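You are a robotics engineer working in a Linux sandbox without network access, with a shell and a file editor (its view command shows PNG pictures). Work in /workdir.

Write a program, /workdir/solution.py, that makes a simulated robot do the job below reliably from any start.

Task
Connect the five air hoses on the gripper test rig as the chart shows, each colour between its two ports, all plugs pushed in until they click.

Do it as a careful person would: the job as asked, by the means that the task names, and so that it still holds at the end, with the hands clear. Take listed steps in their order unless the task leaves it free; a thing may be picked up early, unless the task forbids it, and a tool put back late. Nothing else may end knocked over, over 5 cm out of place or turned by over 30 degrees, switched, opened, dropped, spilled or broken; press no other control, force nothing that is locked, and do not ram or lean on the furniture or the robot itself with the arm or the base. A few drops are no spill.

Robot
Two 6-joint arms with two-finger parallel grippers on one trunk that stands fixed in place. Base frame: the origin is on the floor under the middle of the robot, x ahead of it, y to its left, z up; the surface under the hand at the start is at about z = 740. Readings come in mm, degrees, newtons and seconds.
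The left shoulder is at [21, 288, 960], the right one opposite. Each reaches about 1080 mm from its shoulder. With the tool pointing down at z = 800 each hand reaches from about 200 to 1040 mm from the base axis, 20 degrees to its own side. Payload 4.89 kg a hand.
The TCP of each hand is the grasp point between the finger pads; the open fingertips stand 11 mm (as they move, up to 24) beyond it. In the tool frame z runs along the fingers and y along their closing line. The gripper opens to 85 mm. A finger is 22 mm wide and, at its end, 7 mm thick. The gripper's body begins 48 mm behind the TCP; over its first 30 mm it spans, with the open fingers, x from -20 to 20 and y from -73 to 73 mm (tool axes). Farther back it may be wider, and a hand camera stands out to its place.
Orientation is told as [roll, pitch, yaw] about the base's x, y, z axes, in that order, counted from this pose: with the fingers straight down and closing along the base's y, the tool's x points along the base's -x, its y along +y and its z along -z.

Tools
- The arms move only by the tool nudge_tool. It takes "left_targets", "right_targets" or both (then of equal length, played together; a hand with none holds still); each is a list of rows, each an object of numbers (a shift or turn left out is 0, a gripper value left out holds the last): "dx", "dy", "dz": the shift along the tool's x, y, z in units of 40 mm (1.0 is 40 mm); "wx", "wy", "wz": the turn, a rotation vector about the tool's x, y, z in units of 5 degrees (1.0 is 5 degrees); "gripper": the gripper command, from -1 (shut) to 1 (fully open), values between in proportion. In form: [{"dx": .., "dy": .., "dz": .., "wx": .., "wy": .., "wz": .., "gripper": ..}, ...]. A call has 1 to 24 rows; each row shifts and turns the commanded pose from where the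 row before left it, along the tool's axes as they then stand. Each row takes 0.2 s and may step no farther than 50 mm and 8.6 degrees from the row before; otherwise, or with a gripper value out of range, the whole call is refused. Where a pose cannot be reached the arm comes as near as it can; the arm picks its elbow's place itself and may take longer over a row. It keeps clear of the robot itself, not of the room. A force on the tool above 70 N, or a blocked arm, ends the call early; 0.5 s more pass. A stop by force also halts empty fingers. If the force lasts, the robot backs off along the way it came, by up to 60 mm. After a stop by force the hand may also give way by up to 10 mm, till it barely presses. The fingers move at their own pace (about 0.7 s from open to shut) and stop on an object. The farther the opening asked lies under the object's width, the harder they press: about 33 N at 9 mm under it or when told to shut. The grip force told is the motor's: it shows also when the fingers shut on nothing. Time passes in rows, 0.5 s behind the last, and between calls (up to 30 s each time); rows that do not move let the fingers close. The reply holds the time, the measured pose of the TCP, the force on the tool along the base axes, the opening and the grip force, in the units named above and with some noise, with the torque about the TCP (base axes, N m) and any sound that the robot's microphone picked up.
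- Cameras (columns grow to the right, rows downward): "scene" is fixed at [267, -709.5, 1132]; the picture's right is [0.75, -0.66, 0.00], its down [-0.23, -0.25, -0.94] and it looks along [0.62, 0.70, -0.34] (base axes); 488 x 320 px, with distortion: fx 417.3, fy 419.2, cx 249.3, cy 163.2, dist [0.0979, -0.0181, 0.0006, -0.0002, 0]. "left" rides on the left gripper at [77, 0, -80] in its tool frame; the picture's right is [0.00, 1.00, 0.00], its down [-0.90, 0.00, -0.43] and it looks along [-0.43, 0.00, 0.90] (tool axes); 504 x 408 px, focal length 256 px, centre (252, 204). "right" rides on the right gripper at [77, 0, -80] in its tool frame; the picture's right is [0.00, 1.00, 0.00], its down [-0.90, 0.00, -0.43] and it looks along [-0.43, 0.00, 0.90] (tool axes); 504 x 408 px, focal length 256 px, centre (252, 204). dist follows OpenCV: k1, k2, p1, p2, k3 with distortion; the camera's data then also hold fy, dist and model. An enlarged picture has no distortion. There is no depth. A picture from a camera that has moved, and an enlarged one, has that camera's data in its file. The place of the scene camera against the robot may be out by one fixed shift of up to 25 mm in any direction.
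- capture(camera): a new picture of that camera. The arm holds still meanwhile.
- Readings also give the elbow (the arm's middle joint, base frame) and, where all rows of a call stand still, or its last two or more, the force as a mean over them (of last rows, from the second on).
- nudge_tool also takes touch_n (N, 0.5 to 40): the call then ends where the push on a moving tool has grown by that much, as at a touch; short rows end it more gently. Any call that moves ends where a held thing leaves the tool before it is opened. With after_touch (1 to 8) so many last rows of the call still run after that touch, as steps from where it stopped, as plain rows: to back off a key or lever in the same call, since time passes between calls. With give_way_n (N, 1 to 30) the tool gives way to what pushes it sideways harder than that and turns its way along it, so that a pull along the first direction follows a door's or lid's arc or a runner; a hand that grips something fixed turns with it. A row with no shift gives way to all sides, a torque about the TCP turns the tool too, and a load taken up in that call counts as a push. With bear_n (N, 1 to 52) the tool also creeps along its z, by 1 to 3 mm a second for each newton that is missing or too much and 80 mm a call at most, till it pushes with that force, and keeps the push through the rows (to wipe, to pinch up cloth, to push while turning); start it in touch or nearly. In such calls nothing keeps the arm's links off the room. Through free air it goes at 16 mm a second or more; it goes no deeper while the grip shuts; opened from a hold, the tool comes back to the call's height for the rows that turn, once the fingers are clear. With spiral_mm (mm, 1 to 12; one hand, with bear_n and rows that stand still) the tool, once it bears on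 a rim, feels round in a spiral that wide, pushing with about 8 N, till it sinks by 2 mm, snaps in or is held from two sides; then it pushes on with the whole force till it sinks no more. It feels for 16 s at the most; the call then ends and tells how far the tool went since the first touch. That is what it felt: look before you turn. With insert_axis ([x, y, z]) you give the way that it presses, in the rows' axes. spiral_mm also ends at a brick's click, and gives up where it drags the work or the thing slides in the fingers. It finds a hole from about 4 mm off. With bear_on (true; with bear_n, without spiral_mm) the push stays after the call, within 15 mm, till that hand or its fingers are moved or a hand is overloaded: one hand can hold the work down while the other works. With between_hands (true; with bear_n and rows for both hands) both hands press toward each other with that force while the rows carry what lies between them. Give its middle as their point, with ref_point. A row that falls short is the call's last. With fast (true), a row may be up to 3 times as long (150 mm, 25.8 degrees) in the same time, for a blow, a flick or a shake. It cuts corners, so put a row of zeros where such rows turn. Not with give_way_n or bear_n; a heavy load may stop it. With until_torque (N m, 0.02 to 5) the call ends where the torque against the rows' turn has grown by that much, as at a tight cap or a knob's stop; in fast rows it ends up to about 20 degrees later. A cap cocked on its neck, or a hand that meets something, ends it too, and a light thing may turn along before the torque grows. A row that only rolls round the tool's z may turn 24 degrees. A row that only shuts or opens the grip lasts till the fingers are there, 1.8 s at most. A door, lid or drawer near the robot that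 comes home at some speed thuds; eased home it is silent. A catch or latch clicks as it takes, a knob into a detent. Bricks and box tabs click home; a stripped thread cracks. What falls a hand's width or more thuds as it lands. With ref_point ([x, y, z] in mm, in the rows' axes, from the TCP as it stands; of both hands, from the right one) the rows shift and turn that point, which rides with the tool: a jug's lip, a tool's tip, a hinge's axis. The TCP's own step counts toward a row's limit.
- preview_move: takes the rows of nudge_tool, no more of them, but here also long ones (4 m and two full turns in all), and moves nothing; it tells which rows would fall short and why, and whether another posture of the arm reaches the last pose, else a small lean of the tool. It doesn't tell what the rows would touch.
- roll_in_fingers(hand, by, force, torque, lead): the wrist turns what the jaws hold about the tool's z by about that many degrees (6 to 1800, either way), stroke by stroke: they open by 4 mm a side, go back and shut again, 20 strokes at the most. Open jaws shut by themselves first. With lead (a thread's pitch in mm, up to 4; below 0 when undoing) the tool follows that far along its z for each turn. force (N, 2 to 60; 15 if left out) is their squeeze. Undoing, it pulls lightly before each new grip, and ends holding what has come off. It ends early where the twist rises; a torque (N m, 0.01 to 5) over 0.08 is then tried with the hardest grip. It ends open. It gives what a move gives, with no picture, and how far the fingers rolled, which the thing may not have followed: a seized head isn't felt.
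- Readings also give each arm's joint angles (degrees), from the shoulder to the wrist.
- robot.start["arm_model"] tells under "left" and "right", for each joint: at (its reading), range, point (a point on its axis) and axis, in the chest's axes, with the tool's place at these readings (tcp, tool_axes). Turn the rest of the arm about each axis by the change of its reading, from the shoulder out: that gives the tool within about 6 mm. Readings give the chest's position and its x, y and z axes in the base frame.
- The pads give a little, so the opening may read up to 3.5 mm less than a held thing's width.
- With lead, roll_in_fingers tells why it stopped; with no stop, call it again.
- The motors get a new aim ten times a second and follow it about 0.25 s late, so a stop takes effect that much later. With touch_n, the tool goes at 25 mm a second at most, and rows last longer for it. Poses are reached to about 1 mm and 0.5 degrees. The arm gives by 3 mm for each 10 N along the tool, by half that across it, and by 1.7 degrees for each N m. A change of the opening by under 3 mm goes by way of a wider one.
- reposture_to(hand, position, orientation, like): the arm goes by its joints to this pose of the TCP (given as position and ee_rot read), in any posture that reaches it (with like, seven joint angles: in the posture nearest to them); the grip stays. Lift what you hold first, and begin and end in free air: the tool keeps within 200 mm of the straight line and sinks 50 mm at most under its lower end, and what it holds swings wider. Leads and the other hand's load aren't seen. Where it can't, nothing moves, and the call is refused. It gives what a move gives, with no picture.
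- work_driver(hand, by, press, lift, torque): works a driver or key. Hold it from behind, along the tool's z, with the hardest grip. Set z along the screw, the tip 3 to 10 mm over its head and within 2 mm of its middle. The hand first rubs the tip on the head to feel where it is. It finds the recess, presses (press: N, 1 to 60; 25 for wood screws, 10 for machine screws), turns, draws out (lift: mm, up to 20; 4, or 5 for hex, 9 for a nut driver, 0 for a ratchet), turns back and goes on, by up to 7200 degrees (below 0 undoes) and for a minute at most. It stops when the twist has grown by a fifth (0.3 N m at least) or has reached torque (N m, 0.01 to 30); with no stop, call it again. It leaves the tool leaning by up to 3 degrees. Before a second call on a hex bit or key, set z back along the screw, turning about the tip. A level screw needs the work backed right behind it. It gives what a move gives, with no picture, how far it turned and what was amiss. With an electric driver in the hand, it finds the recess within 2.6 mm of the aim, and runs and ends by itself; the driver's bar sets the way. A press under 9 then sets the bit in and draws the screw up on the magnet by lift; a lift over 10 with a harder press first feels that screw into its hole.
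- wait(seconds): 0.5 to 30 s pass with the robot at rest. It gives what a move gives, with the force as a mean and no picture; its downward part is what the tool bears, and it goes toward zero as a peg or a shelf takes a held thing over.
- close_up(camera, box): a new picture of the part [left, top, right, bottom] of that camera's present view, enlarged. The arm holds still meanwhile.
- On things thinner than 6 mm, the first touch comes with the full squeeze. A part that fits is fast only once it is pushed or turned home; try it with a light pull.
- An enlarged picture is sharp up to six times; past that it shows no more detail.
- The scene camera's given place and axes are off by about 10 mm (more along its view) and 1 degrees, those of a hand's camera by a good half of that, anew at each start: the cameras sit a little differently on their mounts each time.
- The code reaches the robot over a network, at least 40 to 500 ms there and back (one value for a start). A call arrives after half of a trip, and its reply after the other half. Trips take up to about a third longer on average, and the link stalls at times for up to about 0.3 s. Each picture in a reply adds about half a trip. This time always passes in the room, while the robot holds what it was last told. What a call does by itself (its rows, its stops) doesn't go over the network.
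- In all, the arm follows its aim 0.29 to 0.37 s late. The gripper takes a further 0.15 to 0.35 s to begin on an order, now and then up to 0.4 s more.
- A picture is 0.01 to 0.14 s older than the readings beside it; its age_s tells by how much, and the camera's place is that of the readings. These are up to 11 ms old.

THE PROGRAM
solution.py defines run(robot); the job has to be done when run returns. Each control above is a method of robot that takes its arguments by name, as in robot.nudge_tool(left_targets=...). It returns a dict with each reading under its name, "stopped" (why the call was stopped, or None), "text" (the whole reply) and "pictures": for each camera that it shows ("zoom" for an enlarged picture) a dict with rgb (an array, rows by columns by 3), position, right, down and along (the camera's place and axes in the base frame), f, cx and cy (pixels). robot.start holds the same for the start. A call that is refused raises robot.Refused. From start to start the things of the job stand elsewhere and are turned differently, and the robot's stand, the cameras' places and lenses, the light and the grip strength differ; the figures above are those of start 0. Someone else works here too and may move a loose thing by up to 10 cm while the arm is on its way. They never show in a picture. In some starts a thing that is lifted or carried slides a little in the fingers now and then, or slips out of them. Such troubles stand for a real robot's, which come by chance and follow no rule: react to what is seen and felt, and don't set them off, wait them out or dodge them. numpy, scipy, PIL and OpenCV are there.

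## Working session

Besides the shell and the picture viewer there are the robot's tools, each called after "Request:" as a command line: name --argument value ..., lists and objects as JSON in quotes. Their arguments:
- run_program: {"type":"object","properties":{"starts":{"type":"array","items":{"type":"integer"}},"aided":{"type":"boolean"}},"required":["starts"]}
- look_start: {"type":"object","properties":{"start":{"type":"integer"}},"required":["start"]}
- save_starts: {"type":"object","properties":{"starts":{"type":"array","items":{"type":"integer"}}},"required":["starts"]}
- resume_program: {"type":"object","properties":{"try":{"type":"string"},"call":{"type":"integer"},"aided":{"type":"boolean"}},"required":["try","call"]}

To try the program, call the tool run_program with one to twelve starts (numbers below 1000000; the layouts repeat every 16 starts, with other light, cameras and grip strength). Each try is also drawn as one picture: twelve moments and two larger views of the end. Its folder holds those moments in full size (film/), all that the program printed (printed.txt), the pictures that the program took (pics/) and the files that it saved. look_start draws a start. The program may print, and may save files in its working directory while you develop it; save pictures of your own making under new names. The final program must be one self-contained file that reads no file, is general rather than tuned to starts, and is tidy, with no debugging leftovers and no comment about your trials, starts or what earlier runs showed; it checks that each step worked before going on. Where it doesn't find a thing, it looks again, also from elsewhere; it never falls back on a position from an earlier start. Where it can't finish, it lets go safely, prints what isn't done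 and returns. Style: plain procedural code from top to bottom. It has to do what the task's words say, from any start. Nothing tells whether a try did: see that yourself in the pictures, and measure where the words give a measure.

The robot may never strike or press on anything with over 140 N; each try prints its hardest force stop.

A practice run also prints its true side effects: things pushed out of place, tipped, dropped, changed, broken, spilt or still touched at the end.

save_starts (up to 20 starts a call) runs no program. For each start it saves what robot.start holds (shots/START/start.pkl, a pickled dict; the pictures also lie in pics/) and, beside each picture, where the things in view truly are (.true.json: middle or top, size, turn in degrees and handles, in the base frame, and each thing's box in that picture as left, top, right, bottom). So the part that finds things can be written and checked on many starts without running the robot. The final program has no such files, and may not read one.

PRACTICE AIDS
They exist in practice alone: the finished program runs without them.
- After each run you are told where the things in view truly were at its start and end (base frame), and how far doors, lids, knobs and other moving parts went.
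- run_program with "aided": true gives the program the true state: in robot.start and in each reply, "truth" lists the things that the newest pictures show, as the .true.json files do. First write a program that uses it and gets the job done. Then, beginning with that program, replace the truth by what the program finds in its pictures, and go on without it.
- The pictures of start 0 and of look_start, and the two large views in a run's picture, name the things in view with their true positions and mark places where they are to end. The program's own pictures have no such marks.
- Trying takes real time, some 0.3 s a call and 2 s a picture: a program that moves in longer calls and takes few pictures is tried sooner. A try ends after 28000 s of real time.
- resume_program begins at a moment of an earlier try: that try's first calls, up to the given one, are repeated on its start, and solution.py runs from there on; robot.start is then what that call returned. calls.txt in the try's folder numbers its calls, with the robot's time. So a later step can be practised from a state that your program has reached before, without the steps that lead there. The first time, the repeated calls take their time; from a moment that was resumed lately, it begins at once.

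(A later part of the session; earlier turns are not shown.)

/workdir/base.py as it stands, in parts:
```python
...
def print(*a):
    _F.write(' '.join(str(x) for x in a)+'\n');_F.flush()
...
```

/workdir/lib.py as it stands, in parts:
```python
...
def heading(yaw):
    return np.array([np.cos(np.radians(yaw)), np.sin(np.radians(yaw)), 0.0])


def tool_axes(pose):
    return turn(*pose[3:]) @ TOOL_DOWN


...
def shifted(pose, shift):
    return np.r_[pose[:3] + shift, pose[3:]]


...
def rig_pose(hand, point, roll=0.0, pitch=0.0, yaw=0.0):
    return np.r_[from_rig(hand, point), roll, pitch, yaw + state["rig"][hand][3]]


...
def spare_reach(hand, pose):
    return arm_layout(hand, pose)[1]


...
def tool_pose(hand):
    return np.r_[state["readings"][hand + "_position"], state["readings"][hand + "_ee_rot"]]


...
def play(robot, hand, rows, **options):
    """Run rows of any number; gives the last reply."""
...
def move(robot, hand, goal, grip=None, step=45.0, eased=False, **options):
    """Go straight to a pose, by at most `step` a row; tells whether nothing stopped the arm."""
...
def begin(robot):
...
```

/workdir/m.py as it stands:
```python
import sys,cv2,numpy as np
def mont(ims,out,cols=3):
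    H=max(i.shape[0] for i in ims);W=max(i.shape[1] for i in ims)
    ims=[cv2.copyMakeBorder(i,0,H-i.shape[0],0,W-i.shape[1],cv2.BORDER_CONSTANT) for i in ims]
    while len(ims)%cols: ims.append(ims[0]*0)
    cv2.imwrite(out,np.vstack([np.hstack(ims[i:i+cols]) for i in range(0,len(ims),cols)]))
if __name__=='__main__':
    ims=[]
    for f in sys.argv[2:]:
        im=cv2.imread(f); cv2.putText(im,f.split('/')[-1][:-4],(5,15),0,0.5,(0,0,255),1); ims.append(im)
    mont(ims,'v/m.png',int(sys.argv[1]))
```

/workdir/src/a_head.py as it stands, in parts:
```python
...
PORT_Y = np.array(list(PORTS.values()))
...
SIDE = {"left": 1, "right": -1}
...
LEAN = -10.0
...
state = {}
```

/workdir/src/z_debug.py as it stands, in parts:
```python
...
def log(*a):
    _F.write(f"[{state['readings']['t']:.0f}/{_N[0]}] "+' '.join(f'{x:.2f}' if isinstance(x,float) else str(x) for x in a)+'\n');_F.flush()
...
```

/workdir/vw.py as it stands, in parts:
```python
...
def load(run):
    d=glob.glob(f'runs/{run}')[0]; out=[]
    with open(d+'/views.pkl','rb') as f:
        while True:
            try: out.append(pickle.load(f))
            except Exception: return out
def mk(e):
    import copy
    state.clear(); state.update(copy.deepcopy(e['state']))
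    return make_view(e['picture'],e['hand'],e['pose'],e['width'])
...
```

```bash
cd /workdir; cat src/x_exp.py src/z_debug.py; cat t2.py; cat vw.py
```

```text
HOVER_BOX=(126,110,378,314)
HOLD_BOX=(168,180,336,316)
def grasp_pose(hand, plug):
    pose = np.r_[plug[:3] - 2.5 * heading(plug[5]), 0, LEAN, plug[5]]
    pose = unwound(hand, pose)
    return unwound(hand, shifted(pose, -18.6 * tool_axes(pose)[:, 2]))
def survey(robot):
    out=[]
    for hand in SIDE:
        move(robot,hand,survey_pose(hand),grip=WIDE)
        v=look(robot,hand,(84,0,420,272))
        for c in CHART:
            for p in lying_plugs(v,hand,c):
                out.append((c,p)); t=truth(c)
                log(hand,c,p,min([x-from_plug(p,[3.5,0,0]) for x in t],key=np.linalg.norm) if t else None)
    return out
def pick(robot,hand,c,plug):
    park(robot,other(hand))
    g=grasp_pose(hand,plug); log('reach',spare_reach(hand,g))
    move(robot,hand,shifted(g,[0,0,130]),grip=60)
    move(robot,hand,shifted(g,[0,0,45]))
    v=look(robot,hand,HOVER_BOX)
    plug=min(lying_plugs(v,hand,c) or [plug],key=lambda p:np.linalg.norm(p[:3]-plug[:3])); log('hover',plug)
    g=grasp_pose(hand,plug)
    move(robot,hand,shifted(g,[0,0,20]),grip=READY)
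    settle(robot,hand,g[:3]+[0,0,20],1.0)
    slide(robot,hand,g[:3]-tool_pose(hand)[:3],4,touch_n=10)
    log('down',tool_pose(hand)-g,force(hand))
    set_grip(robot,hand,SHUT)
    log('shut',tool_pose(hand)-g,force(hand),opening(hand),state['readings'][hand+'_finger_force'])
    look(robot,hand,HOLD_BOX)
    slide(robot,hand,[0,0,50],20)
    look(robot,hand,HOLD_BOX)
def hold_pose(hand,pt,yaw=0):
    p=rig_pose(hand,pt,0,LEAN,yaw)
    return shifted(p,-19.5*tool_axes(p)[:,2]-2.5*heading(p[5]))
def insert(robot,hand,c,port):
    y=PORTS[port]
    move(robot,hand,hold_pose(hand,[-120,y,20]),step=25,eased=True)
    look(robot,hand,HOLD_BOX)
    p=tool_pose(hand); log('inhand',[(t-p[:3])@tool_axes(p) for t in truth(c)],opening(hand))
    g=hold_pose(hand,[-34,y,0]); move(robot,hand,g); settle(robot,hand,g[:3],0.6)
    look(robot,hand,HOLD_BOX)
    n=heading(g[5])
    r=slide(robot,hand,n*28,2,touch_n=22)
    log('push',to_rig(hand,tool_pose(hand)[:3]),force(hand),r['stopped'],r.get('heard'))
    r=slide(robot,hand,-n*10,.6,touch_n=6)
    log('pull',to_rig(hand,tool_pose(hand)[:3]),force(hand),r['stopped'])
    set_grip(robot,hand,22)
    slide(robot,hand,[-8,0,60],25)
    state['seated'][port]=c
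    move(robot,hand,survey_pose(hand),grip=WIDE)
def lay(robot,hand,c,E,a):
    u=heading(a); E=np.array(E,float)
    p=tool_pose(hand); p[2]=bench_z(hand)+370
    move(robot,hand,within_reach(hand,p),step=25,eased=True)
    robot.capture(camera='scene'); log('up',tool_pose(hand),truth(c))
    move(robot,hand,within_reach(hand,hold_pose(hand,E+u*280+[0,0,305],a+180)),step=25,eased=True)
    robot.capture(camera='scene'); log('over',tool_pose(hand),truth(c))
    for s,z in ((270,255),(0,20)):
        move(robot,hand,within_reach(hand,hold_pose(hand,E+u*s+[0,0,z],a+180)),step=20,eased=True)
        robot.capture(camera='scene'); log('lay',tool_pose(hand),truth(c))
def run(robot):
    begin(robot)
    for hand in SIDE:
        log(find_rig(robot,hand),state['rig'][hand],state['mount'][hand])
    for hand,c,key,port,a in (('right','yellow',lambda p:p[1],'LIFT DOWN',110),('right','yellow',None,'VALVE 5',None),
            ('right','black',lambda p:p[0],'SUPPLY OUT',110),('left','black',None,'VALVE 3',None),
            ('left','blue',lambda p:p[0],'GRIPPER OPEN',-113),('left','blue',None,'VALVE 1',None),
            ('right','red',lambda p:p[0],'VALVE 2',-113),('left','red',None,'GRIPPER SHUT',None),
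            ('left','green',lambda p:p[0],'VALVE 4',113),('right','green',None,'LIFT UP',None)):
        ps=[p for k,p in survey(robot) if k==c]
        if not ps: continue
        pick(robot,hand,c,min(ps,key=key or (lambda p:0)))
        if a: lay(robot,hand,c,[-75,PORTS[port],0],a)
        insert(robot,hand,c,port)
        robot.capture(camera='scene')
    survey(robot)


import pickle as _pk, time as _tm
_F=open('out.txt','w'); _T0=_tm.time(); _N=[0]
np.set_printoptions(suppress=True,precision=1,linewidth=200)
def log(*a):
    _F.write(f"[{state['readings']['t']:.0f}/{_N[0]}] "+' '.join(f'{x:.2f}' if isinstance(x,float) else str(x) for x in a)+'\n');_F.flush()
_V=[];_TR=[None]
_mv=make_view
def make_view(picture,hand,pose,width):
    import copy,inspect
    v=_mv(picture,hand,pose,width)
    tag=inspect.stack()[2].function
    v['n']=len(_V);_V.append(0)
    st=copy.deepcopy({k:x for k,x in state.items() if k not in('views',)})
    with open('views.pkl','ab') as f: _pk.dump(dict(picture=picture,hand=hand,pose=pose,width=width,tag=tag,state=st,truth=_TR[0],call=_N[0]),f)
    return v
class _R:
    def __init__(s,r): s.r=r; s.start=r.start; s.Refused=r.Refused
    def __getattr__(s,k):
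        def f(**kw):
            r=getattr(s.r,k)(**kw); _N[0]+=1
            if 'truth' in r: _TR[0]=r['truth']
            if k=='nudge_tool':
                ex=[l[:150] for l in r['text'].split('\n') if not l.startswith(('left_','right_','chest','t:','left j','right j')) and 'as much as was asked' not in l]
                if ex: log('   !',ex)
            return r
        return f
def truth(colour):
    return [np.array(t['centre']) for t in _TR[0] or [] if colour in t['name'] and 'plug' in t['name']]
_run=run
def run(robot):
    try: _run(_R(robot))
    finally: log('END real',_tm.time()-_T0,'cpu',_tm.process_time())
from vw import *
import time
def outline_score(view,plug,blur):
    if ('slopes',blur) not in view:
        logs=np.log(cv2.GaussianBlur(view['rgb'].astype(np.float32),(0,0),blur)+10)
        gx=cv2.Sobel(logs,-1,1,0)/8*blur*2.5; gy=cv2.Sobel(logs,-1,0,1)/8*blur*2.5
        view['slopes',blur]=np.dstack([(gx*gx).mean(2),(gx*gy).mean(2),(gy*gy).mean(2)])
    axes=turn(*plug[3:])
    pts=[];nrm=[];w=[]
    hulls=[cv2.convexHull(np.float32(project(view,plug[:3]+p@axes.T)))[:,0] for _,_,p in PLUG_PARTS]
    rear=np.float32(project(view,plug[:3]+PLUG_PARTS[1][2][:6]@axes.T))
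    canvas,win=draw_plug(view,plug,6)
    tot=0
    for k,(h,lab) in enumerate(((hulls[0],METAL),(hulls[1],BODY),(hulls[2],METAL),(cv2.convexHull(rear)[:,0],BODY))):
        e=np.roll(h,-1,0)-h; l=np.linalg.norm(e,axis=1); n=np.c_[e[:,1],-e[:,0]]/l[:,None]
        m=6 if lab==BODY else 2
        P=(h[:,None]+e[:,None]*((np.arange(m)+.5)/m)[None,:,None]).reshape(-1,2); N=np.repeat(n,m,0); W=np.repeat(l/m,m)
        q=np.int32(np.round(P-2*N))-[win[1].start,win[0].start]
        ok=canvas[q[:,1].clip(0,canvas.shape[0]-1),q[:,0].clip(0,canvas.shape[1]-1)]==lab
        P=np.float32(P)[None]
        T=cv2.remap(view['slopes',blur],P,None,cv2.INTER_LINEAR)[0]
        g=np.sqrt(np.maximum(0,T[:,0]*N[:,0]**2+2*T[:,1]*N[:,0]*N[:,1]+T[:,2]*N[:,1]**2))
        W=W*np.where(np.repeat(l,m)>view['f']/120*13,0.0,1)
        tot+=(g/(g+0.3)*W*ok).sum()
        w.append((W*ok).sum())
    return tot/sum(w)
def held(v,c,pose,mode):
    ahead=heading(pose[5])
    crossing = np.max([v[name] for name in CHART if name not in (c,'black')], axis=0)
    solid=(1-v['mat'])*(1-crossing)
    own=v[c]*(c!='black')
    v[c,'gain']={BODY:(0.7*v[c]+0.3*solid-v['mat'])*v['clear'],METAL:(0.5*v['metal']+0.3*solid-v['mat']*.6-0.8*own)*v['clear'],HOSE:.5*(2*v[c]-1)*v['clear']}
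    if c=='black': v[c,'gain'][BODY]=(2*v[c]-1+crossing)*v['clear']
    start=np.r_[from_tool(pose,[0,0,19.5])+2.5*ahead,0,pose[4]-LEAN,pose[5]]
    ray=start[:3]-v['place'];ray/=np.linalg.norm(ray); left=heading(pose[5]+90)
    fr=np.array([[*2*ray,0,0,0],[*1.5*np.cross(ray,left),0,0,0],[*.7*left,0,0,0],[0,0,0,15,0,0],[0,0,0,0,5,0],[0,0,0,0,0,1.5]])
    fits=[fit_plug([v],c,start+[0,0,0,r,0,0],fr,np.array([.02,0,.001,0,.001,.01])) for r in (-20,0,20)]
    p,s=max(fits,key=lambda f:f[1])
    if mode:
        for blur in (3,1.5):
            f=minimize(lambda x:-outline_score(v,p+x@fr,blur),np.zeros(6),method='Nelder-Mead',options=dict(initial_simplex=np.vstack([np.zeros(6),np.diag([1,.2,.3,.3,.4,.4])*blur/3]),maxfev=400,xatol=.02,fatol=1e-4))
            p=p+f.x@fr;s=-f.fun
    return p,s
ims=[]
for run in ('009*7','009*13'):
  L=load(run)
  for i,e in enumerate(L):
    if e['tag']!='insert' or e['width']<10 or L[i-1]['tag']=='insert': continue
    v=mk(e); t=min([t for t in e['truth'] if 'plug' in t['name']],key=lambda t:np.linalg.norm(t['centre']-e['pose'][:3]))
    c=t['name'].split()[0]; t0=time.time()
    print(i,c,t['tilt'],end=' ')
    for m in (0,1):
        p,s=held(v,c,e['pose'],m)
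        print(from_plug(p,[4.5,0,0])-t['centre'],p[4:],round(s,2),end=' | ')
    print(round(time.time()-t0,1))
    im=bgr(v,i); outline(im,v,p); ims.append(im[100:,150:350])
mont(ims,'v/m.png',8)
import pickle,sys,glob,numpy as np,cv2
import lib
from lib import *
from m import mont
np.set_printoptions(suppress=True,precision=1,linewidth=200)
def load(run):
    d=glob.glob(f'runs/{run}')[0]; out=[]
    with open(d+'/views.pkl','rb') as f:
        while True:
            try: out.append(pickle.load(f))
            except Exception: return out
def mk(e):
    import copy
    state.clear(); state.update(copy.deepcopy(e['state']))
    return make_view(e['picture'],e['hand'],e['pose'],e['width'])
def bgr(v,t=''):
    im=np.ascontiguousarray(v['rgb'][...,::-1]).copy(); cv2.putText(im,str(t),(4,16),0,.55,(0,0,255),2); return im
COL=dict(yellow=(0,255,255),green=(0,255,0),blue=(255,0,0),red=(0,0,255),black=(255,0,255),metal=(160,160,160),mat=(0,50,0))
def layers(v):
    return np.uint8(np.clip(sum(v[k][...,None]*np.array(c) for k,c in COL.items())*(0.4+0.6*v['clear'][...,None]),0,255))
def outline(im,v,p,col=(255,255,255)):
    c,w=draw_plug(v,p); e=cv2.morphologyEx(c,cv2.MORPH_GRADIENT,np.ones((2,2)))>0; im[w][e]=col
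if __name__=='__main__':
    L=load(sys.argv[1])
    if len(sys.argv)==2: print([(i,e['tag'],e['call']) for i,e in enumerate(L)]); sys.exit()
    ims=[]
    for a in sys.argv[2:]:
        v=mk(L[int(a.rstrip('L'))]); ims.append(layers(v) if a.endswith('L') else bgr(v,a))
    mont(ims,'v/m.png',min(3,len(ims)))
```

```bash
cd /workdir; ls shots shots/0 shots/0/pics runs/009_start7; cat m.py; cat runs/009_start7/out.txt | cut -c1-230 | head -80; python vw.py '009*7'
```

```text
runs/009_start7:
calls.txt
film
film.png
out.txt
pics
printed.txt
solution.py
views.pkl

shots:
0
1
10
11
12
13
14
15
2
3
4
5
6
7
8
9

shots/0:
pics
start.pkl

shots/0/pics:
000_left.json
000_left.png
000_left.true.json
000_right.json
000_right.png
000_right.true.json
000_scene.json
000_scene.png
000_scene.true.json
import sys,cv2,numpy as np
def mont(ims,out,cols=3):
    H=max(i.shape[0] for i in ims);W=max(i.shape[1] for i in ims)
    ims=[cv2.copyMakeBorder(i,0,H-i.shape[0],0,W-i.shape[1],cv2.BORDER_CONSTANT) for i in ims]
    while len(ims)%cols: ims.append(ims[0]*0)
    cv2.imwrite(out,np.vstack([np.hstack(ims[i:i+cols]) for i in range(0,len(ims),cols)]))
if __name__=='__main__':
    ims=[]
    for f in sys.argv[2:]:
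        im=cv2.imread(f); cv2.putText(im,f.split('/')[-1][:-4],(5,15),0,0.5,(0,0,255),1); ims.append(im)
    mont(ims,'v/m.png',int(sys.argv[1]))
[30/19] True [837.  -34.5 784.7   0.1] [-2.4  2.3 -8.1 -0.1 -0.1  0.5]
[62/38] True [836.9 -34.9 784.5  -0.1] [ 3.1 -0.8 -3.4 -0.2 -0.3 -0.2]
[65/40] left yellow [799.6  95.3 747.9   0.    0.   79.5] [0.8 0.2 0.1]
[65/40] left green [ 741.4  146.3  747.9    0.     0.  -171.9] [ 0.1 -0.8  0.1]
[65/40] left blue [959.2 242.5 747.9   0.    0.   26.6] [ 3.6 -0.1  0.1]
[65/40] left blue [ 663.6  185.2  747.9    0.     0.  -182. ] [-0.1 -0.3  0.1]
[68/42] right yellow [ 753.  -210.6  747.7    0.     0.   -99.8] [ 0.6 -1.   0.3]
[68/42] right black [ 674.1 -335.7  747.7    0.     0.  -178.8] [-0.6 -0.3  0.3]
[68/42] right red [ 755.6 -366.2  747.7    0.     0.  -168.9] [-0.2 -1.1  0.3]
[72/43] reach 180.30
[77/46] hover [ 753.7 -209.9  747.7    0.     0.   -99.7]
[82/48] down [ 0.5  0.6 -0.   0.   0.   0.3] [-0.1 -0.7 -0.7]
[84/49] shut [ 0.4  0.6 -0.1  0.   0.   0.4] [-1.   1.1 -0.3] 17.50 44.60
[91/54] up [ 756.1 -203.7 1110.2    0.   -10.1  -99.3] [array([ 776., -100.,  825.]), array([ 754., -215., 1092.])]
[96/56] over [ 664.6   25.  1109.1    0.3   -9.7  -70.5] [array([646.,  81., 815.]), array([ 669.,   14., 1091.])]
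[98/58] lay [ 666.5   16.  1059.    -0.2   -9.9  -69.9] [array([644.,  78., 766.]), array([ 670.,    5., 1041.])]
[106/61] lay [ 761.4 -239.9  825.1   -0.1  -10.3  -70. ] [array([672.,  41., 748.]), array([ 765., -250.,  807.])]
[110/63] inhand [array([ 60. , 245.3,  65.1]), array([-7.8,  0.3, 20.2])] 17.50
[116/69]    ! ['heard: snap']
[120/69] push [ -20.2 -209.3   18.9] [-2.7  1.8  0.4] stopped in row 14 (right hand): the force on the tool changed by as much as was asked; the commanded pose now lies on the row's line, as far along as the tool got snap
[122/70] pull [ -20.2 -209.3   18.9] [ 1.2 -0.3 -2.7] stopped in row 5 (right hand): the force on the tool changed by as much as was asked; the commanded pose now lies on the row's line, as far along as the tool got
[131/76] left yellow [668.5 -19.4 747.9   0.    0.  100.6] [-0.8 -0.   0.1]
[131/76] left green [ 741.9  146.1  747.9    0.     0.  -172. ] [-0.4 -0.7  0.1]
[131/76] left blue [959.9 242.4 747.9   0.    0.   25.4] [2.9 0.1 0.1]
[131/76] left blue [ 664.1  184.9  747.9    0.     0.  -182.6] [-0.6 -0.1  0.1]
[134/78] right yellow [667.9 -21.4 747.7   0.    0.   99.7] [-0.3  2.   0.3]
[134/78] right black [ 673.9 -335.5  747.7    0.     0.  -179.5] [-0.4 -0.5  0.3]
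[134/78] right red [ 755.6 -366.4  747.7    0.     0.  -168.5] [-0.2 -0.9  0.3]
[138/79] reach 216.71
[143/82] hover [667.9 -21.4 747.7   0.    0.   99.8]
[148/84] down [ 4.4  0.3  0.6  0.  -0.2  0. ] [-0.5  0.9 -0.3]
[150/85] shut [ 4.3  0.2  0.6  0.  -0.2  0. ] [ 0.3 -0.3  1. ] 17.80 45.30
[157/90] inhand [array([-6.9,  0.1, 20.2]), array([-107.1, -139.8,   57.1])] 17.80
[162/95]    ! ['heard: snap']
[166/95] push [-19.3 -68.   19.4] [-2.8 -1.6  1. ] stopped in row 14 (right hand): the force on the tool changed by as much as was asked; the commanded pose now lies on the row's line, as far along as the tool got snap
[169/96] pull [-19.6 -68.   19.2] [ 0.5 -0.2  0.6] stopped in row 7 (right hand): the force on the tool changed by as much as was asked; the commanded pose now lies on the row's line, as far along as the tool got
[178/102] left green [ 741.6  146.1  747.9    0.     0.  -172.2] [-0.1 -0.6  0.1]
[178/102] left blue [959.9 242.5 747.9   0.    0.   25.4] [3.  0.  0.1]
[178/102] left blue [ 663.9  185.1  747.9    0.     0.  -182.4] [-0.4 -0.2  0.1]
[181/104] right black [ 674.2 -335.6  747.7    0.     0.  -179.3] [-0.7 -0.3  0.3]
[181/104] right red [ 755.5 -366.7  747.7    0.     0.  -169.5] [-0.  -0.7  0.3]
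[185/105] reach 258.02
[192/108] hover [ 675.2 -336.   747.7    0.     0.  -179.4]
[201/113] down [ 0.1 -0.3 -1.  -0.1  0.3 -0. ] [ 0.1  0.  -0.7]
[203/114] shut [ 0.4 -0.8 -0.3 -0.1  0.4 -0. ] [-0.3 -1.1  3.9] 17.60 44.80
[211/119] up [ 683.3 -337.7 1108.8   -0.1   -9.7 -170.8] [array([ 673., -339., 1091.]), array([ 722., -307.,  816.])]
[219/122] over [ 650.7  105.9 1108.5   -0.1  -10.   -70.1] [array([ 654.,   96., 1091.]), array([631., 161., 814.])]
[221/124] lay [ 668.1  104.3 1059.6    0.1   -9.9  -69.7] [array([ 672.,   94., 1042.]), array([652., 161., 766.])]
[229/127] lay [ 758.3 -151.1  824.     0.1  -10.   -70.1] [array([ 762., -161.,  806.]), array([649., 124., 748.])]
[233/129] inhand [array([-7.9, -0.6, 19.7]), array([ 78.9, 246.2,  64. ])] 17.60
[240/136]    ! ['heard: snap']
[245/136] push [ -19.6 -119.6   18.4] [-3.1 -1.6  0.2] stopped in row 14 (right hand): the force on the tool changed by as much as was asked; the commanded pose now lies on the row's line, as far along as the tool got snap
[247/137] pull [ -19.8 -119.7   18.2] [-0.8 -2.8 -0.2] stopped in row 7 (right hand): the force on the tool changed by as much as was asked; the commanded pose now lies on the row's line, as far along as the tool got
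[257/143] left green [ 741.4  146.1  747.9    0.     0.  -171.9] [ 0.1 -0.6  0.1]
[257/143] left black [651.8  63.3 747.9   0.    0.  105.7] [ 0.2 -0.6  0.1]
[257/143] left blue [ 663.8  187.2  747.9    0.     0.  -185.1] [-0.3 -0.5  0.1]
[257/143] left blue [959.2 242.6 747.9   0.    0.   25.7] [ 3.6 -0.1  0.1]
[259/145] right red [ 656.3 -396.1  747.7    0.     0.  -121. ] [-0.5 -1.9  0.3]
[259/145] right red [ 901.  -292.6  747.7    0.     0.   345.7] [ 2.6 -1.5  0.3]
[263/146] reach 199.73
[269/149] hover [652.4  61.4 747.9   0.    0.  104.5]
[276/153] down [ 0.9  1.4 -0.1  0.   0.1  0.2] [ 0.  -0.3  0.2]
[279/154] shut [ 0.9  1.3 -0.   0.   0.1  0.2] [-0.3  0.7  0.3] 17.40 45.20
[286/159] inhand [array([-105.9, -122.8,   57.4]), array([-6. ,  0.4, 20. ])] 17.40
[293/166]    ! ['heard: snap']
[298/166] push [-18.4  -0.7  18.6] [-17.6   3.6   2.1] None snap
[302/167] pull [-18.7  -0.7  18.2] [-0.9  0.5 -1. ] stopped in row 16 (left hand): the force on the tool changed by as much as was asked; the commanded pose now lies on the row's line, as far along as the tool got
[310/173] left green [ 741.6  145.8  747.9    0.     0.  -171. ] [-0.1 -0.3  0.1]
[310/173] left blue [959.6 242.8 747.9   0.    0.   26.3] [ 3.3 -0.4  0.1]
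[310/173] left blue [663.8 187.  747.9   0.    0.  174.5] [-0.3 -0.4  0.1]
[315/175] right red [ 655.8 -396.3  747.7    0.     0.  -121.1] [ 0.  -1.7  0.3]
[315/175] right red [ 900.9 -292.7  747.7    0.     0.   345.7] [ 2.7 -1.4  0.3]
[319/176] reach 234.68
[326/179] hover [ 664.9  187.5  747.9    0.     0.  -185.2]
[331/181] down [ 0.6 -0.3  2.1  0.3  0.2  0. ] [ 0.4 -0.2  0. ]
[333/182] shut [ 0.6 -0.3  2.2  0.3  0.2  0. ] [-0.3  0.3  0.2] 15.70 42.90
[340/187] up [ 671.8  186.1 1112.     0.3   -9.8 -175.2] [array([ 660.,  185., 1093.]), array([764., 200., 823.])]
[352/190] over [ 631.4 -127.1 1107.6   -0.1  -10.2   66.9] [array([ 636., -116., 1089.]), array([ 601., -158.,  811.])]
[355/192] lay [ 654.9 -134.7 1059.2    0.1   -9.7   66.9] [array([ 660., -124., 1041.]), array([ 611., -180.,  765.])]
[363/195] lay [757.8 115.3 823.3   0.1 -10.1  67.4] [array([763., 126., 805.]), array([ 628., -150.,  748.])]
[(0, 'find_rig', 3), (1, 'find_rig', 6), (2, 'find_rig', 9), (3, 'find_rig', 12), (4, 'find_rig', 15), (5, 'find_rig', 18), (6, 'find_rig', 22), (7, 'find_rig', 25), (8, 'find_rig', 28), (9, 'find_rig', 31), (10, 'find_rig', 34), (11, 'find_rig', 37), (12, 'survey', 40), (13, 'survey', 42), (14, 'pick', 46), (15, 'pick', 50), (16, 'pick', 52), (17, 'insert', 63), (18, 'insert', 68), (19, 'survey', 76), (20, 'survey', 78), (21, 'pick', 82), (22, 'pick', 86), (23, 'pick', 88), (24, 'insert', 90), (25, 'insert', 94), (26, 'survey', 102), (27, 'survey', 104), (28, 'pick', 108), (29, 'pick', 115), (30, 'pick', 117), (31, 'insert', 129), (32, 'insert', 135), (33, 'survey', 143), (34, 'survey', 145), (35, 'pick', 149), (36, 'pick', 155), (37, 'pick', 157), (38, 'insert', 159), (39, 'insert', 165), (40, 'survey', 173), (41, 'survey', 175), (42, 'pick', 179), (43, 'pick', 183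), (44, 'pick', 185), (45, 'insert', 197), (46, 'insert', 200), (47, 'survey', 208), (48, 'survey', 210), (49, 'pick', 214), (50, 'pick', 221), (51, 'pick', 223), (52, 'insert', 225), (53, 'insert', 227), (54, 'survey', 235), (55, 'survey', 237), (56, 'pick', 241), (57, 'pick', 246), (58, 'pick', 248), (59, 'insert', 260), (60, 'insert', 266), (61, 'survey', 274), (62, 'survey', 276), (63, 'pick', 280), (64, 'pick', 285), (65, 'pick', 287), (66, 'insert', 289), (67, 'insert', 295), (68, 'survey', 303), (69, 'survey', 305), (70, 'pick', 309), (71, 'pick', 313), (72, 'pick', 315), (73, 'insert', 326), (74, 'insert', 329), (75, 'survey', 337), (76, 'survey', 339), (77, 'pick', 343), (78, 'pick', 348), (79, 'pick', 350), (80, 'insert', 352), (81, 'insert', 358), (82, 'survey', 366), (83, 'survey', 368)]
```

View /workdir/start0/pics/000_scene.png

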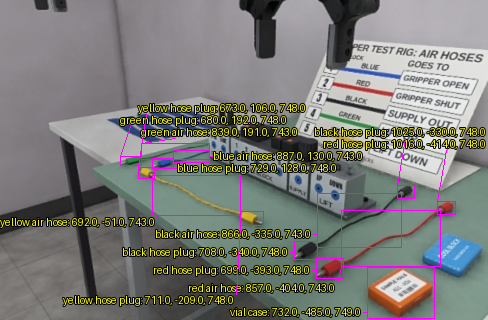

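```bash
cd /workdir; python vw.py '009*7' 12 13 26 33 41 47; python - <<'E'
import json,glob,pickle,numpy as np
for s in range(16):
    T={}
    for f in glob.glob(f'shots/{s}/pics/*.true.json'):
        d=json.load(open(f))
        d=d if isinstance(d,list) else d.get('things',d)
        for t in d:
            T[(t['name'],tuple(t.get('centre',t.get('top',[]))))]=t
    print(s,' '.join(f"{k[0].replace(' hose plug','').replace(' air hose','H')[:7]}({k[1][0]:.0f},{k[1][1]:.0f})" for k in sorted(T) if 'air' not in k[0]))
E
```

```text
0 black(708,-340) black(1025,-330) blue(729,128) blue(1045,133) green(680,192) green(997,190) red(699,-393) red(1016,-414) vial ca(732,-485) yellow(673,106) yellow(711,-209)
1 black(677,-346) black(992,-314) blue(648,123) blue(965,126) green(733,174) green(1050,181) red(734,-430) red(1050,-452) vial ca(732,-486) yellow(743,95) yellow(778,-220)
2 black(703,-349) black(1020,-342) blue(667,136) blue(984,127) green(669,187) green(985,164) red(697,-419) red(1009,-472) vial ca(732,-486) yellow(704,-283) yellow(725,34)
3 black(694,-394) black(1009,-429) blue(708,51) blue(1022,90) green(647,132) green(964,139) red(781,-435) red(1094,-484) vial ca(732,-535) yellow(711,-320) yellow(765,-8)
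4 black(652,-320) black(967,-354) blue(649,122) blue(965,145) green(679,174) green(995,199) red(693,-408) red(1009,-438) vial ca(732,-486) yellow(693,-230) yellow(775,76)
5 black(676,-277) black(993,-274) blue(669,155) blue(973,229) green(760,217) green(1074,185) red(769,-342) red(1073,-433) vial ca(732,-436) yellow(655,33) yellow(767,-260)
6 black(674,-339) black(988,-379) blue(701,103) blue(1015,143) green(691,181) green(1008,195) red(645,-424) red(962,-442) vial ca(732,-485) yellow(680,-280) yellow(799,14)
7 black(670,-336) black(985,-320) blue(660,185) blue(966,244) green(738,145) green(1051,194) red(752,-368) red(1066,-346) vial ca(732,-435) yellow(753,-215) yellow(801,99)
8 black(660,-330) black(975,-371) blue(696,134) blue(1013,139) green(658,201) green(975,185) red(721,-424) red(1029,-498) vial ca(732,-485) yellow(739,17) yellow(784,-296)
9 black(695,-363) black(1009,-319) blue(737,135) blue(1053,113) green(660,141) green(972,197) red(676,-406) red(993,-419) vial ca(732,-485) yellow(658,30) yellow(726,-279)
10 black(672,-400) black(987,-369) blue(741,56) blue(1058,65) green(702,112) green(1019,124) red(655,-455) red(972,-448) vial ca(732,-535) yellow(773,-337) yellow(807,-22)
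11 black(666,-343) black(982,-369) blue(771,127) blue(1086,164) green(687,107) green(1004,125) red(770,-393) red(1078,-469) yellow(781,-286) yellow(801,31)
12 black(716,-345) black(1032,-363) blue(758,199) blue(1074,187) green(649,157) green(966,153) red(650,-407) red(962,-465) vial ca(732,-486) yellow(729,-221) yellow(778,92)
13 black(656,-383) black(972,-376) blue(780,96) blue(1082,191) green(694,160) green(1010,176) red(772,-397) red(1089,-371) vial ca(732,-486) yellow(687,-279) yellow(771,27)
14 black(652,-445) black(968,-426) blue(669,65) blue(983,69) green(771,33) green(1069,125) red(740,-458) red(1054,-492) yellow(680,-365) yellow(683,-48)
15 black(761,-291) black(1074,-341) blue(653,121) blue(964,186) green(755,215) green(1072,200) red(647,-398) red(964,-383) vial ca(732,-436) yellow(658,-229) yellow(715,83)
```

View /workdir/v/m.png

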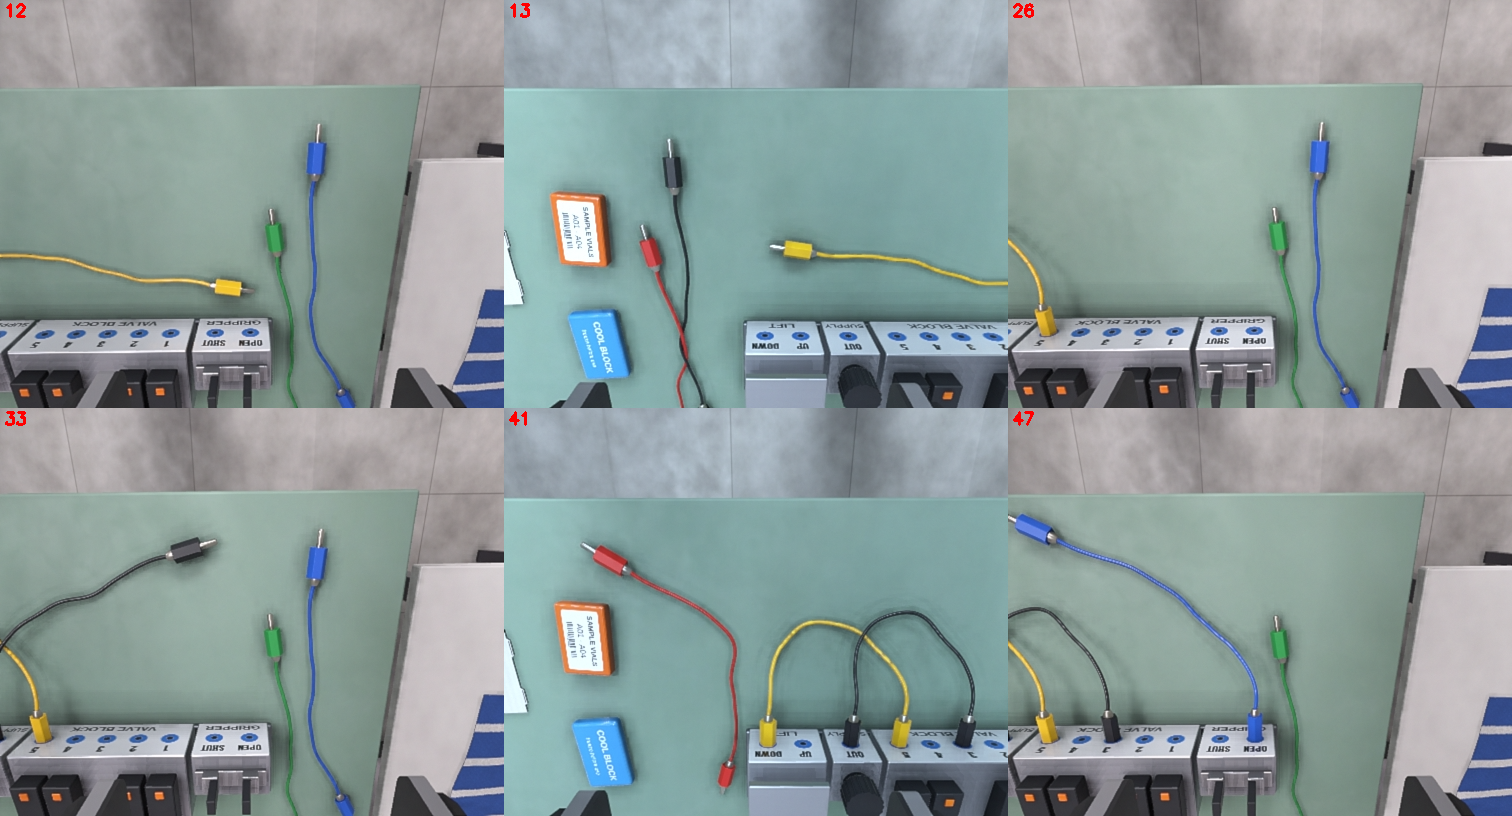

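```bash
cd /workdir; grep -n -B4 -A3 "left the tool" runs/009_start13/out.txt | cut -c1-260; python - <<'E'
from vw import *
L=load('009*7'); v=mk(L[12])
def hold_pose(hand,pt,yaw=0,lean=LEAN):
    p=rig_pose(hand,pt,0,lean,yaw)
    return shifted(p,-19.5*tool_axes(p)[:,2]-2.5*heading(p[5]))
print(state['shoulder'])
for y in (-35,-85,-135):
    for h in SIDE:
        state['rig'][h][1]=y
        print(y,h,[int(spare_reach(h,hold_pose(h,[-10,py,0]))) for py in PORT_Y],'lane',[int(spare_reach(h,hold_pose(h,[-178,py,-37],90*np.sign(py)))) for py in range(300,-301,-100)],'high',[int(spare_reach(h,hold_pose(h,[-150,py,310],-70*np.sign(py)))) for py in range(300,-301,-100)])
import pickle
for s in range(16):
    st=pickle.load(open(f'shots/{s}/start.pkl','rb')); print(st['chest position'],end=' ')
E
```

```text
10-[65/43] reach 258.43
11-[70/46] hover [ 688.3 -274.2  747.4    0.     0.  -106.7]
12-[74/48] down [-0.3 -0.1  0.9 -0.3  0.1  0.2] [-0.1 -0.3  0.4]
13-[76/49] shut [-0.2 -0.1  0.7 -0.3  0.1  0.2] [-1.1 -0.1  0.1] 17.80 25.40
14:[78/53]    ! ['stopped in row 12 (right hand): the held thing left the tool; the commanded pose is now the measured one']
15-[81/54] up [ 689.4 -269.7  979.2   -0.3   -9.9 -106.5] [array([763.,  -6., 748.]), array([ 636., -292.,  748.])]
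16-[86/56] over [ 663.5  -25.3 1108.5    0.3  -10.3  -70.3] [array([763.,  -6., 748.]), array([ 636., -292.,  748.])]
17-[88/58] lay [ 668.8  -35.4 1058.8    0.1   -9.8  -69.8] [array([763.,  -6., 748.]), array([ 636., -292.,  748.])]
--
110-[416/243] reach 192.70
111-[423/246] hover [697.9 159.9 748.    0.    0.  182. ]
112-[427/248] down [-0.1  0.4  0.3  0.   0.1 -0.4] [ 0.5 -0.3 -0.5]
113-[429/249] shut [-0.1  0.3  0.2  0.   0.1 -0.4] [-1.1 -0.3 -0.1] 17.50 25.30
114:[431/253]    ! ['stopped in row 1 (left hand): the held thing left the tool; the commanded pose is now the measured one']
115-[432/254] up [ 703.3  160.3  816.7    0.    -9.9 -177.5] [array([691., 162., 748.]), array([1008.,  176.,  748.])]
116-[438/256] over [ 650.5  143.5 1109.2    0.1   -9.8  -67. ] [array([691., 162., 748.]), array([1008.,  176.,  748.])]
117-[440/258] lay [ 653.3  132.3 1059.2    0.1  -10.3  -67. ] [array([691., 162., 748.]), array([1008.,  176.,  748.])]
{'left': array([ 59.9, 420. , 960. ]), 'right': array([  59.9, -420. ,  960. ])}
-35 left [144, 128, 107, 90, 72, 53, 33, 1, -31, -56] lane [297, 256, 204, 212, 141, 72, -1] high [180, 160, 129, 86, -28, -94, -166]
-35 right [24, 46, 73, 91, 107, 123, 138, 157, 174, 184] lane [51, 122, 186, 256, 242, 286, 316] high [-115, -47, 15, 122, 152, 175, 186]
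-85 left [123, 106, 81, 63, 44, 24, 3, -30, -64, -91] lane [278, 232, 175, 179, 108, 36, -41] high [172, 146, 109, 58, -60, -129, -203]
-85 right [53, 74, 99, 115, 130, 144, 157, 173, 186, 194] lane [87, 155, 214, 283, 265, 303, 325] high [-80, -15, 43, 145, 165, 182, 186]
-135 left [100, 80, 54, 35, 14, -6, -28, -64, -99, -127] lane [257, 205, 143, 144, 73, -1, -81] high [161, 129, 86, 28, -94, -166, -242]
-135 right [80, 100, 122, 137, 150, 162, 173, 186, 196, 201] lane [122, 186, 241, 308, 286, 316, 330] high [-47, 14, 69, 165, 175, 186, 183]
[-0.0, 0.3, 959.8] [0.0, -0.1, 960.0] [0.1, 0.1, 960.0] [0.1, -0.2, 960.1] [0.0, -0.2, 960.1] [0.0, -0.0, 960.0] [-0.1, 0.0, 959.8] [-0.1, -0.0, 960.0] [-0.2, 0.0, 959.9] [0.1, 0.1, 959.9] [-0.0, -0.0, 959.8] [-0.0, -0.1, 960.0] [-0.1, 0.0, 960.0] [0.1, 0.0, 960.0] [0.1, 0.0, 960.0] [0.2, 0.2, 959.9] 
```

```bash
cd /workdir; ls runs/009_start7/film runs/009_start7/pics | head -40; cat shots/0/pics/000_scene.true.json | head -c 1500; python - <<'E'
import json,glob
names={}
for f in glob.glob('shots/*/pics/*.true.json'):
    d=json.load(open(f)); d=d if isinstance(d,list) else d.get('things',d)
    for t in d: names[t['name']]=t
for k,t in names.items(): print(k,{a:b for a,b in t.items() if a not in('name','box')})
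E
```

```text
runs/009_start7/film:
00_0s.png
01_50s.png
02_96s.png
03_138s.png
04_211s.png
05_302s.png
06_385s.png
07_459s.png
08_488s.png
09_593s.png
10_610s.png
11_692s.png

runs/009_start7/pics:
000_left.json
000_left.png
000_right.json
000_right.png
000_scene.json
000_scene.png
003_left.json
003_left.png
007_left.json
007_left.png
011_left.json
011_left.png
014_left.json
014_left.png
018_left.json
018_left.png
022_left.json
022_left.png
027_right.json
027_right.png
031_right.json
031_right.png
035_right.json
035_right.png
038_right.json
{"time_s": 0.0, "things": [{"name": "blue air hose", "centre": [887.0, 130.0, 743.0], "corners": [[752.0, 128.0, 748.0], [1022.0, 132.0, 748.0], [1022.0, 132.0, 748.0], [752.0, 128.0, 748.0]], "top_z": 748.0, "box": [173, 150, 209, 162]}, {"name": "blue hose plug", "centre": [729.0, 128.0, 748.0], "size": [15.0, 18.0, 51.0], "yaw": 133.0, "tilt": 90, "foot_top_z": [740.0, 755.0], "box": [152, 158, 173, 168]}, {"name": "blue hose plug", "centre": [1045.0, 133.0, 748.0], "size": [15.0, 18.0, 51.0], "yaw": 109.0, "tilt": 90, "foot_top_z": [740.0, 755.0]}, {"name": "red air hose", "centre": [857.0, -404.0, 743.0], "corners": [[992.0, -413.0, 748.0], [992.0, -413.0, 748.0], [723.0, -395.0, 748.0], [723.0, -395.0, 748.0]], "top_z": 748.0, "box": [341, 210, 440, 266]}, {"name": "red hose plug", "centre": [699.0, -393.0, 748.0], "size": [15.0, 18.0, 51.0], "yaw": 107.0, "tilt": 90, "foot_top_z": [740.0, 755.0], "box": [316, 258, 343, 278]}, {"name": "red hose plug", "centre": [1016.0, -414.0, 748.0], "size": [15.0, 18.0, 51.0], "yaw": 111.0, "tilt": 90, "foot_top_z": [740.0, 755.0], "box": [437, 201, 455, 214]}, {"name": "black air hose", "centre": [866.0, -335.0, 743.0], "corners": [[732.0, -339.0, 748.0], [1001.0, -330.0, 748.0], [1001.0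, -330.0, 748.0], [732.0, -339.0, 748.0]], "top_z": 748.0, "box": [317, 193, 401, 247]}, {"name": "black hose plug", "centre": [708.0, -340.0, 748.0], "size": [15.0, 18.0, 51.0], "yaw": 117.0, "tilt": 90, "foot_top_z": [740.0, 755.0], "box": [294, 2blue air hose {'centre': [806.0, 124.0, 743.0], 'corners': [[671.0, 123.0, 748.0], [941.0, 126.0, 748.0], [941.0, 126.0, 748.0], [671.0, 123.0, 748.0]], 'top_z': 748.0}
blue hose plug {'centre': [965.0, 126.0, 748.0], 'size': [15.0, 18.0, 51.0], 'yaw': 109.0, 'tilt': 90, 'foot_top_z': [740.0, 755.0]}
red air hose {'centre': [892.0, -441.0, 743.0], 'corners': [[1026.0, -450.0, 748.0], [1026.0, -450.0, 748.0], [757.0, -431.0, 748.0], [757.0, -431.0, 748.0]], 'top_z': 748.0}
red hose plug {'centre': [1050.0, -452.0, 748.0], 'size': [15.0, 18.0, 51.0], 'yaw': 111.0, 'tilt': 90, 'foot_top_z': [740.0, 755.0]}
black air hose {'centre': [835.0, -336.0, 743.0], 'corners': [[700.0, -345.0, 748.0], [969.0, -319.0, 748.0], [969.0, -319.0, 748.0], [700.0, -345.0, 748.0]], 'top_z': 748.0}
black hose plug {'centre': [992.0, -314.0, 748.0], 'size': [15.0, 18.0, 51.0], 'yaw': 162.0, 'tilt': 90, 'foot_top_z': [740.0, 755.0]}
green air hose {'centre': [892.0, 178.0, 743.0], 'corners': [[757.0, 175.0, 748.0], [1027.0, 181.0, 748.0], [1027.0, 181.0, 748.0], [757.0, 175.0, 748.0]], 'top_z': 748.0}
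green hose plug {'centre': [1050.0, 181.0, 748.0], 'size': [15.0, 18.0, 51.0], 'yaw': 108.0, 'tilt': 90, 'foot_top_z': [740.0, 755.0]}
yellow air hose {'centre': [761.0, -63.0, 743.0], 'corners': [[775.0, -197.0, 748.0], [775.0, -197.0, 748.0], [746.0, 71.0, 748.0], [746.0, 71.0, 748.0]], 'top_z': 748.0}
yellow hose plug {'centre': [778.0, -220.0, 748.0], 'size': [15.0, 18.0, 51.0], 'yaw': 47.0, 'tilt': 90, 'foot_top_z': [740.0, 755.0]}
vial case {'centre': [732.0, -486.0, 749.0], 'size': [74.0, 51.0, 18.0], 'yaw': -4.0, 'tilt': 0, 'foot_top_z': [740.0, 758.0]}
```

```bash
cd /workdir; sed -n 80,86p runs/009_start7/calls.txt | cut -c1-400; grep -h " down " runs/008_start0/out.txt runs/009*/out.txt | cut -c1-90; python - <<'E'
import pickle
st=pickle.load(open('shots/0/start.pkl','rb')); print(st['arm_model']['right'])
E
```

```text
80 141.4 s nudge_tool
81 142.8 s nudge_tool
82 143.2 s close_up
83 145.4 s nudge_tool
84 147.6 s nudge_tool
85 149.6 s nudge_tool
86 150.0 s close_up
[70/49] down [ 0.4 -0.7  0.3  0.4  0.1 -0.2] [ 0.  -0.7 -1.3]
[129/88] down [ 0.9  0.9  0.  -0.1  0.   0.2] [0.3 0.2 0.2]
[74/48] down [-0.3 -0.1  0.9 -0.3  0.1  0.2] [-0.1 -0.3  0.4]
[136/82] down [ 0.3  0.6  0.4  0.1 -0.3  0.2] [-0.3 -0.5  0. ]
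[179/107] down [ 0.2  0.1 -0.   0.2  0.1  0.1] [0.3 0.  0.3]
[241/142] down [ 0.3 -0.  -0.9  0.   0.2  0.1] [0.2 0.6 0.3]
[284/168] down [ 1.   0.4 -0.3 -0.2  0.2  0.4] [-0.5  0.4 -0.2]
[356/208] down [ 0.3 -0.3 -0.2  0.   0.1  0.1] [0.1 0.1 0. ]
[427/248] down [-0.1  0.4  0.3  0.   0.1 -0.4] [ 0.5 -0.3 -0.5]
[490/283] down [   0.4   -0.2   -0.5    0.1    0.  -360.1] [ 0.  -0.9 -0.4]
[82/48] down [ 0.5  0.6 -0.   0.   0.   0.3] [-0.1 -0.7 -0.7]
[148/84] down [ 4.4  0.3  0.6  0.  -0.2  0. ] [-0.5  0.9 -0.3]
[201/113] down [ 0.1 -0.3 -1.  -0.1  0.3 -0. ] [ 0.1  0.  -0.7]
[276/153] down [ 0.9  1.4 -0.1  0.   0.1  0.2] [ 0.  -0.3  0.2]
[331/181] down [ 0.6 -0.3  2.1  0.3  0.2  0. ] [ 0.4 -0.2  0. ]
[410/219] down [-0.9  1.1  0.3 -0.1  0.   0.1] [0.5 0.4 0.5]
[457/244] down [ 0.3  1.4  2.3  0.  -0.1  0.3] [ 0.   1.  -0.5]
[532/283] down [-0.5  2.7  1.2 -0.2 -0.2  0.2] [-1.  -0.1  1. ]
[583/311] down [1.7 0.1 2.  0.2 0.  0. ] [-0.6 -0.4 -1. ]
[653/346] down [ 0.6  0.2 -1.   0.   0.   0.1] [-0.9 -0.5  0.9]
{'at': [-14.93, 2.77, 0.0, 98.14, 100.91, 90.0, -14.93], 'range': [[-170.0, 170.0], [-95.0, 112.0], [0.0, 0.0], [2.0, 164.0], [-66.0, 273.0], [-170.0, 170.0], [-175.0, 175.0]], 'point': [[60.0, -420.0, 0.0], [95.6, -286.7, 0.0], [95.6, -286.7, 0.0], [81.6, -418.5, 424.5], [453.6, -517.7, 350.3], [486.3, -395.0, 350.3], [582.9, -420.7, 250.3]], 'axis': [[0.0, 0.0, 1.0], [0.2576, 0.9662, 0.0], [0.0, 0.0, 0.0], [0.2576, 0.9662, 0.0], [-0.2576, -0.9662, 0.0], [-0.9662, 0.2576, 0.0], [0.0, 0.0, -1.0]], 'slides': [False, False, False, False, False, False, False], 'tcp': [582.9, -420.7, 108.3], 'tool_axes': [[-1.0, 0.0, 0.0], [0.0, 1.0, 0.0], [0.0, 0.0, -1.0]]}
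```

```bash
cd /workdir; cat > src/x_mv.py <<'E'
def run(robot):
    begin(robot); h='right'
    move(robot,h,np.array([668,-21,850,0,0,0.]))
    c=tool_pose(h)[:3].copy(); out=[]
    for name,seq,kw in (('z20',[[0,0,-20],[0,0,-20],[0,0,20],[0,0,20]]*2,{}),('z20t',[[0,0,-20],[0,0,-20],[0,0,20],[0,0,20]]*2,{'touch_n':10}),('z3',[[0,0,-3]]*5+[[0,0,3]]*5,{}),
        ('x.5',[[.5,0,0]]*6+[[-.5,0,0]]*6,{}),('y.5',[[0,.5,0]]*6+[[0,-.5,0]]*6,{}),('x20',[[20,0,0],[20,0,0],[-20,0,0],[-20,0,0]]*2,{}),('y100',[[0,-100,0],[0,100,0]]*3,{})):
        e=[]
        for s in seq:
            n=max(1,int(np.ceil(np.linalg.norm(s)/5))); r=np.array(s)/n/40
            play(robot,h,[dict(dx=-r[0],dy=r[1],dz=-r[2])]*n,**kw); c+=s
            e.append(tool_pose(h)[:3]-c)
        log(name,'\n',np.array(e).T)
E
cat lib.py src/x_mv.py src/z_debug.py > solution.py
```

```text
(no output)
```

Request:
run_program --starts '[7]'

```text
start 7: the program ran to its end; ended at 118 s after 65 calls; force stops 0; side effects: none; picture: runs/010_start7/film.png
truly, at the start (base frame, mm): blue air hose middle [817.0, 197.0, 743.0]; blue hose plug middle [660.0, 185.0, 748.0], turned 106.0 degrees; blue hose plug middle [966.0, 244.0, 748.0], turned 157.0 degrees; red air hose middle [908.0, -349.0, 744.0]; red hose plug middle [752.0, -368.0, 748.0], turned 11.0 degrees; red hose plug middle [1066.0, -346.0, 748.0], turned 98.0 degrees; black air hose middle [828.0, -334.0, 744.0]; black hose plug middle [670.0, -336.0, 748.0], turned 75.0 degrees; black hose plug middle [985.0, -320.0, 748.0], turned 10.0 degrees; green air hose middle [895.0, 169.0, 743.0]; green hose plug middle [738.0, 145.0, 748.0], turned 146.0 degrees; green hose plug middle [1051.0, 194.0, 748.0], turned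 130.0 degrees; yellow air hose middle [777.0, -58.0, 743.0]; yellow hose plug middle [801.0, 99.0, 748.0], turned 5.0 degrees; yellow hose plug middle [753.0, -215.0, 748.0], turned 32.0 degrees; vial case middle [732.0, -435.0, 749.0], turned -4.0 degrees
truly, at the end (base frame, mm): blue air hose middle [817.0, 197.0, 743.0]; blue hose plug middle [660.0, 185.0, 748.0], turned 106.0 degrees; blue hose plug middle [966.0, 244.0, 748.0], turned 157.0 degrees; red air hose middle [908.0, -349.0, 744.0]; red hose plug middle [752.0, -368.0, 748.0], turned 11.0 degrees; black air hose middle [828.0, -334.0, 744.0]; black hose plug middle [670.0, -336.0, 748.0], turned 75.0 degrees; green air hose middle [895.0, 169.0, 743.0]; green hose plug middle [738.0, 145.0, 748.0], turned 146.0 degrees; green hose plug middle [1051.0, 194.0, 748.0], turned 130.0 degrees; yellow air hose middle [777.0, -58.0, 743.0]; yellow hose plug middle [801.0, 99.0, 748.0], turned 5.0 degrees; yellow hose plug middle [753.0, -215.0, 748.0], turned 32.0 degrees; vial case middle [732.0, -435.0, 749.0], turned -4.0 degrees
```

```bash
cd /workdir; cat runs/010*/out.txt
```

```text
[17/9] z20 
 [[-1.3 -1.  -1.  -2.  -2.3 -1.2 -1.3 -0.6]
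 [-0.8 -0.1 -0.9 -0.7 -1.5 -1.5 -1.7 -0.8]
 [ 0.4  1.6  1.4  1.   0.8  1.8  2.4  1.9]]
[32/17] z20t 
 [[-1.1 -2.6 -1.8 -2.1 -2.1 -3.3 -1.8 -2.7]
 [-0.5 -0.9 -0.6 -1.  -0.9 -0.7 -0.9 -1.1]
 [ 1.3  1.4  1.7  1.7  2.   1.9  1.9  0.6]]
[44/27] z3 
 [[-2.9 -3.  -3.6 -3.5 -3.2 -3.2 -3.2 -2.3 -2.4 -2.9]
 [-1.3 -1.  -0.4 -1.9 -1.3 -1.3 -1.3 -0.5 -0.7 -0.1]
 [ 0.5  0.9  1.8  1.6  0.9  1.   0.8  0.7 -0.1  0.3]]
[59/39] x.5 
 [[-3.1 -2.  -2.5 -2.4 -2.3 -2.7 -2.2 -1.7 -1.6 -1.9 -2.  -1.5]
 [-0.3 -0.9 -0.9 -1.6 -0.7 -1.  -0.9 -0.9 -1.5 -0.9 -1.6 -1.5]
 [ 0.   0.2  0.4  0.7  0.4  1.3  1.3  1.3  1.5  1.4  2.4  2.5]]
[73/51] y.5 
 [[-2.7 -2.6 -3.3 -3.3 -1.4 -1.4 -2.5 -2.4 -2.4 -2.4 -2.6 -2.9]
 [-1.9 -1.4 -1.1 -1.6 -1.3 -1.7 -1.2 -0.8 -0.3  0.2 -1.  -1.1]
 [ 1.8  1.9  1.8  1.9  0.9  1.   1.2  1.2  1.2  1.2  1.2  1.2]]
[88/59] x20 
 [[-2.5 -1.7 -2.2 -2.  -2.1 -0.9 -1.4 -0.5]
 [-2.4 -1.2  0.4 -1.2 -0.4 -2.2 -2.3 -0.8]
 [ 1.5  1.6  1.7  1.2  2.1  1.3  1.7  1.3]]
[118/65] y100 
 [[-3.  -1.4 -2.2 -1.3 -2.6 -2.8]
 [-0.6 -1.  -1.2 -2.2 -2.7 -1.8]
 [ 0.4  1.7  1.3  2.   1.1  1.4]]
[118/65] END real 85.76 cpu 0.56
```

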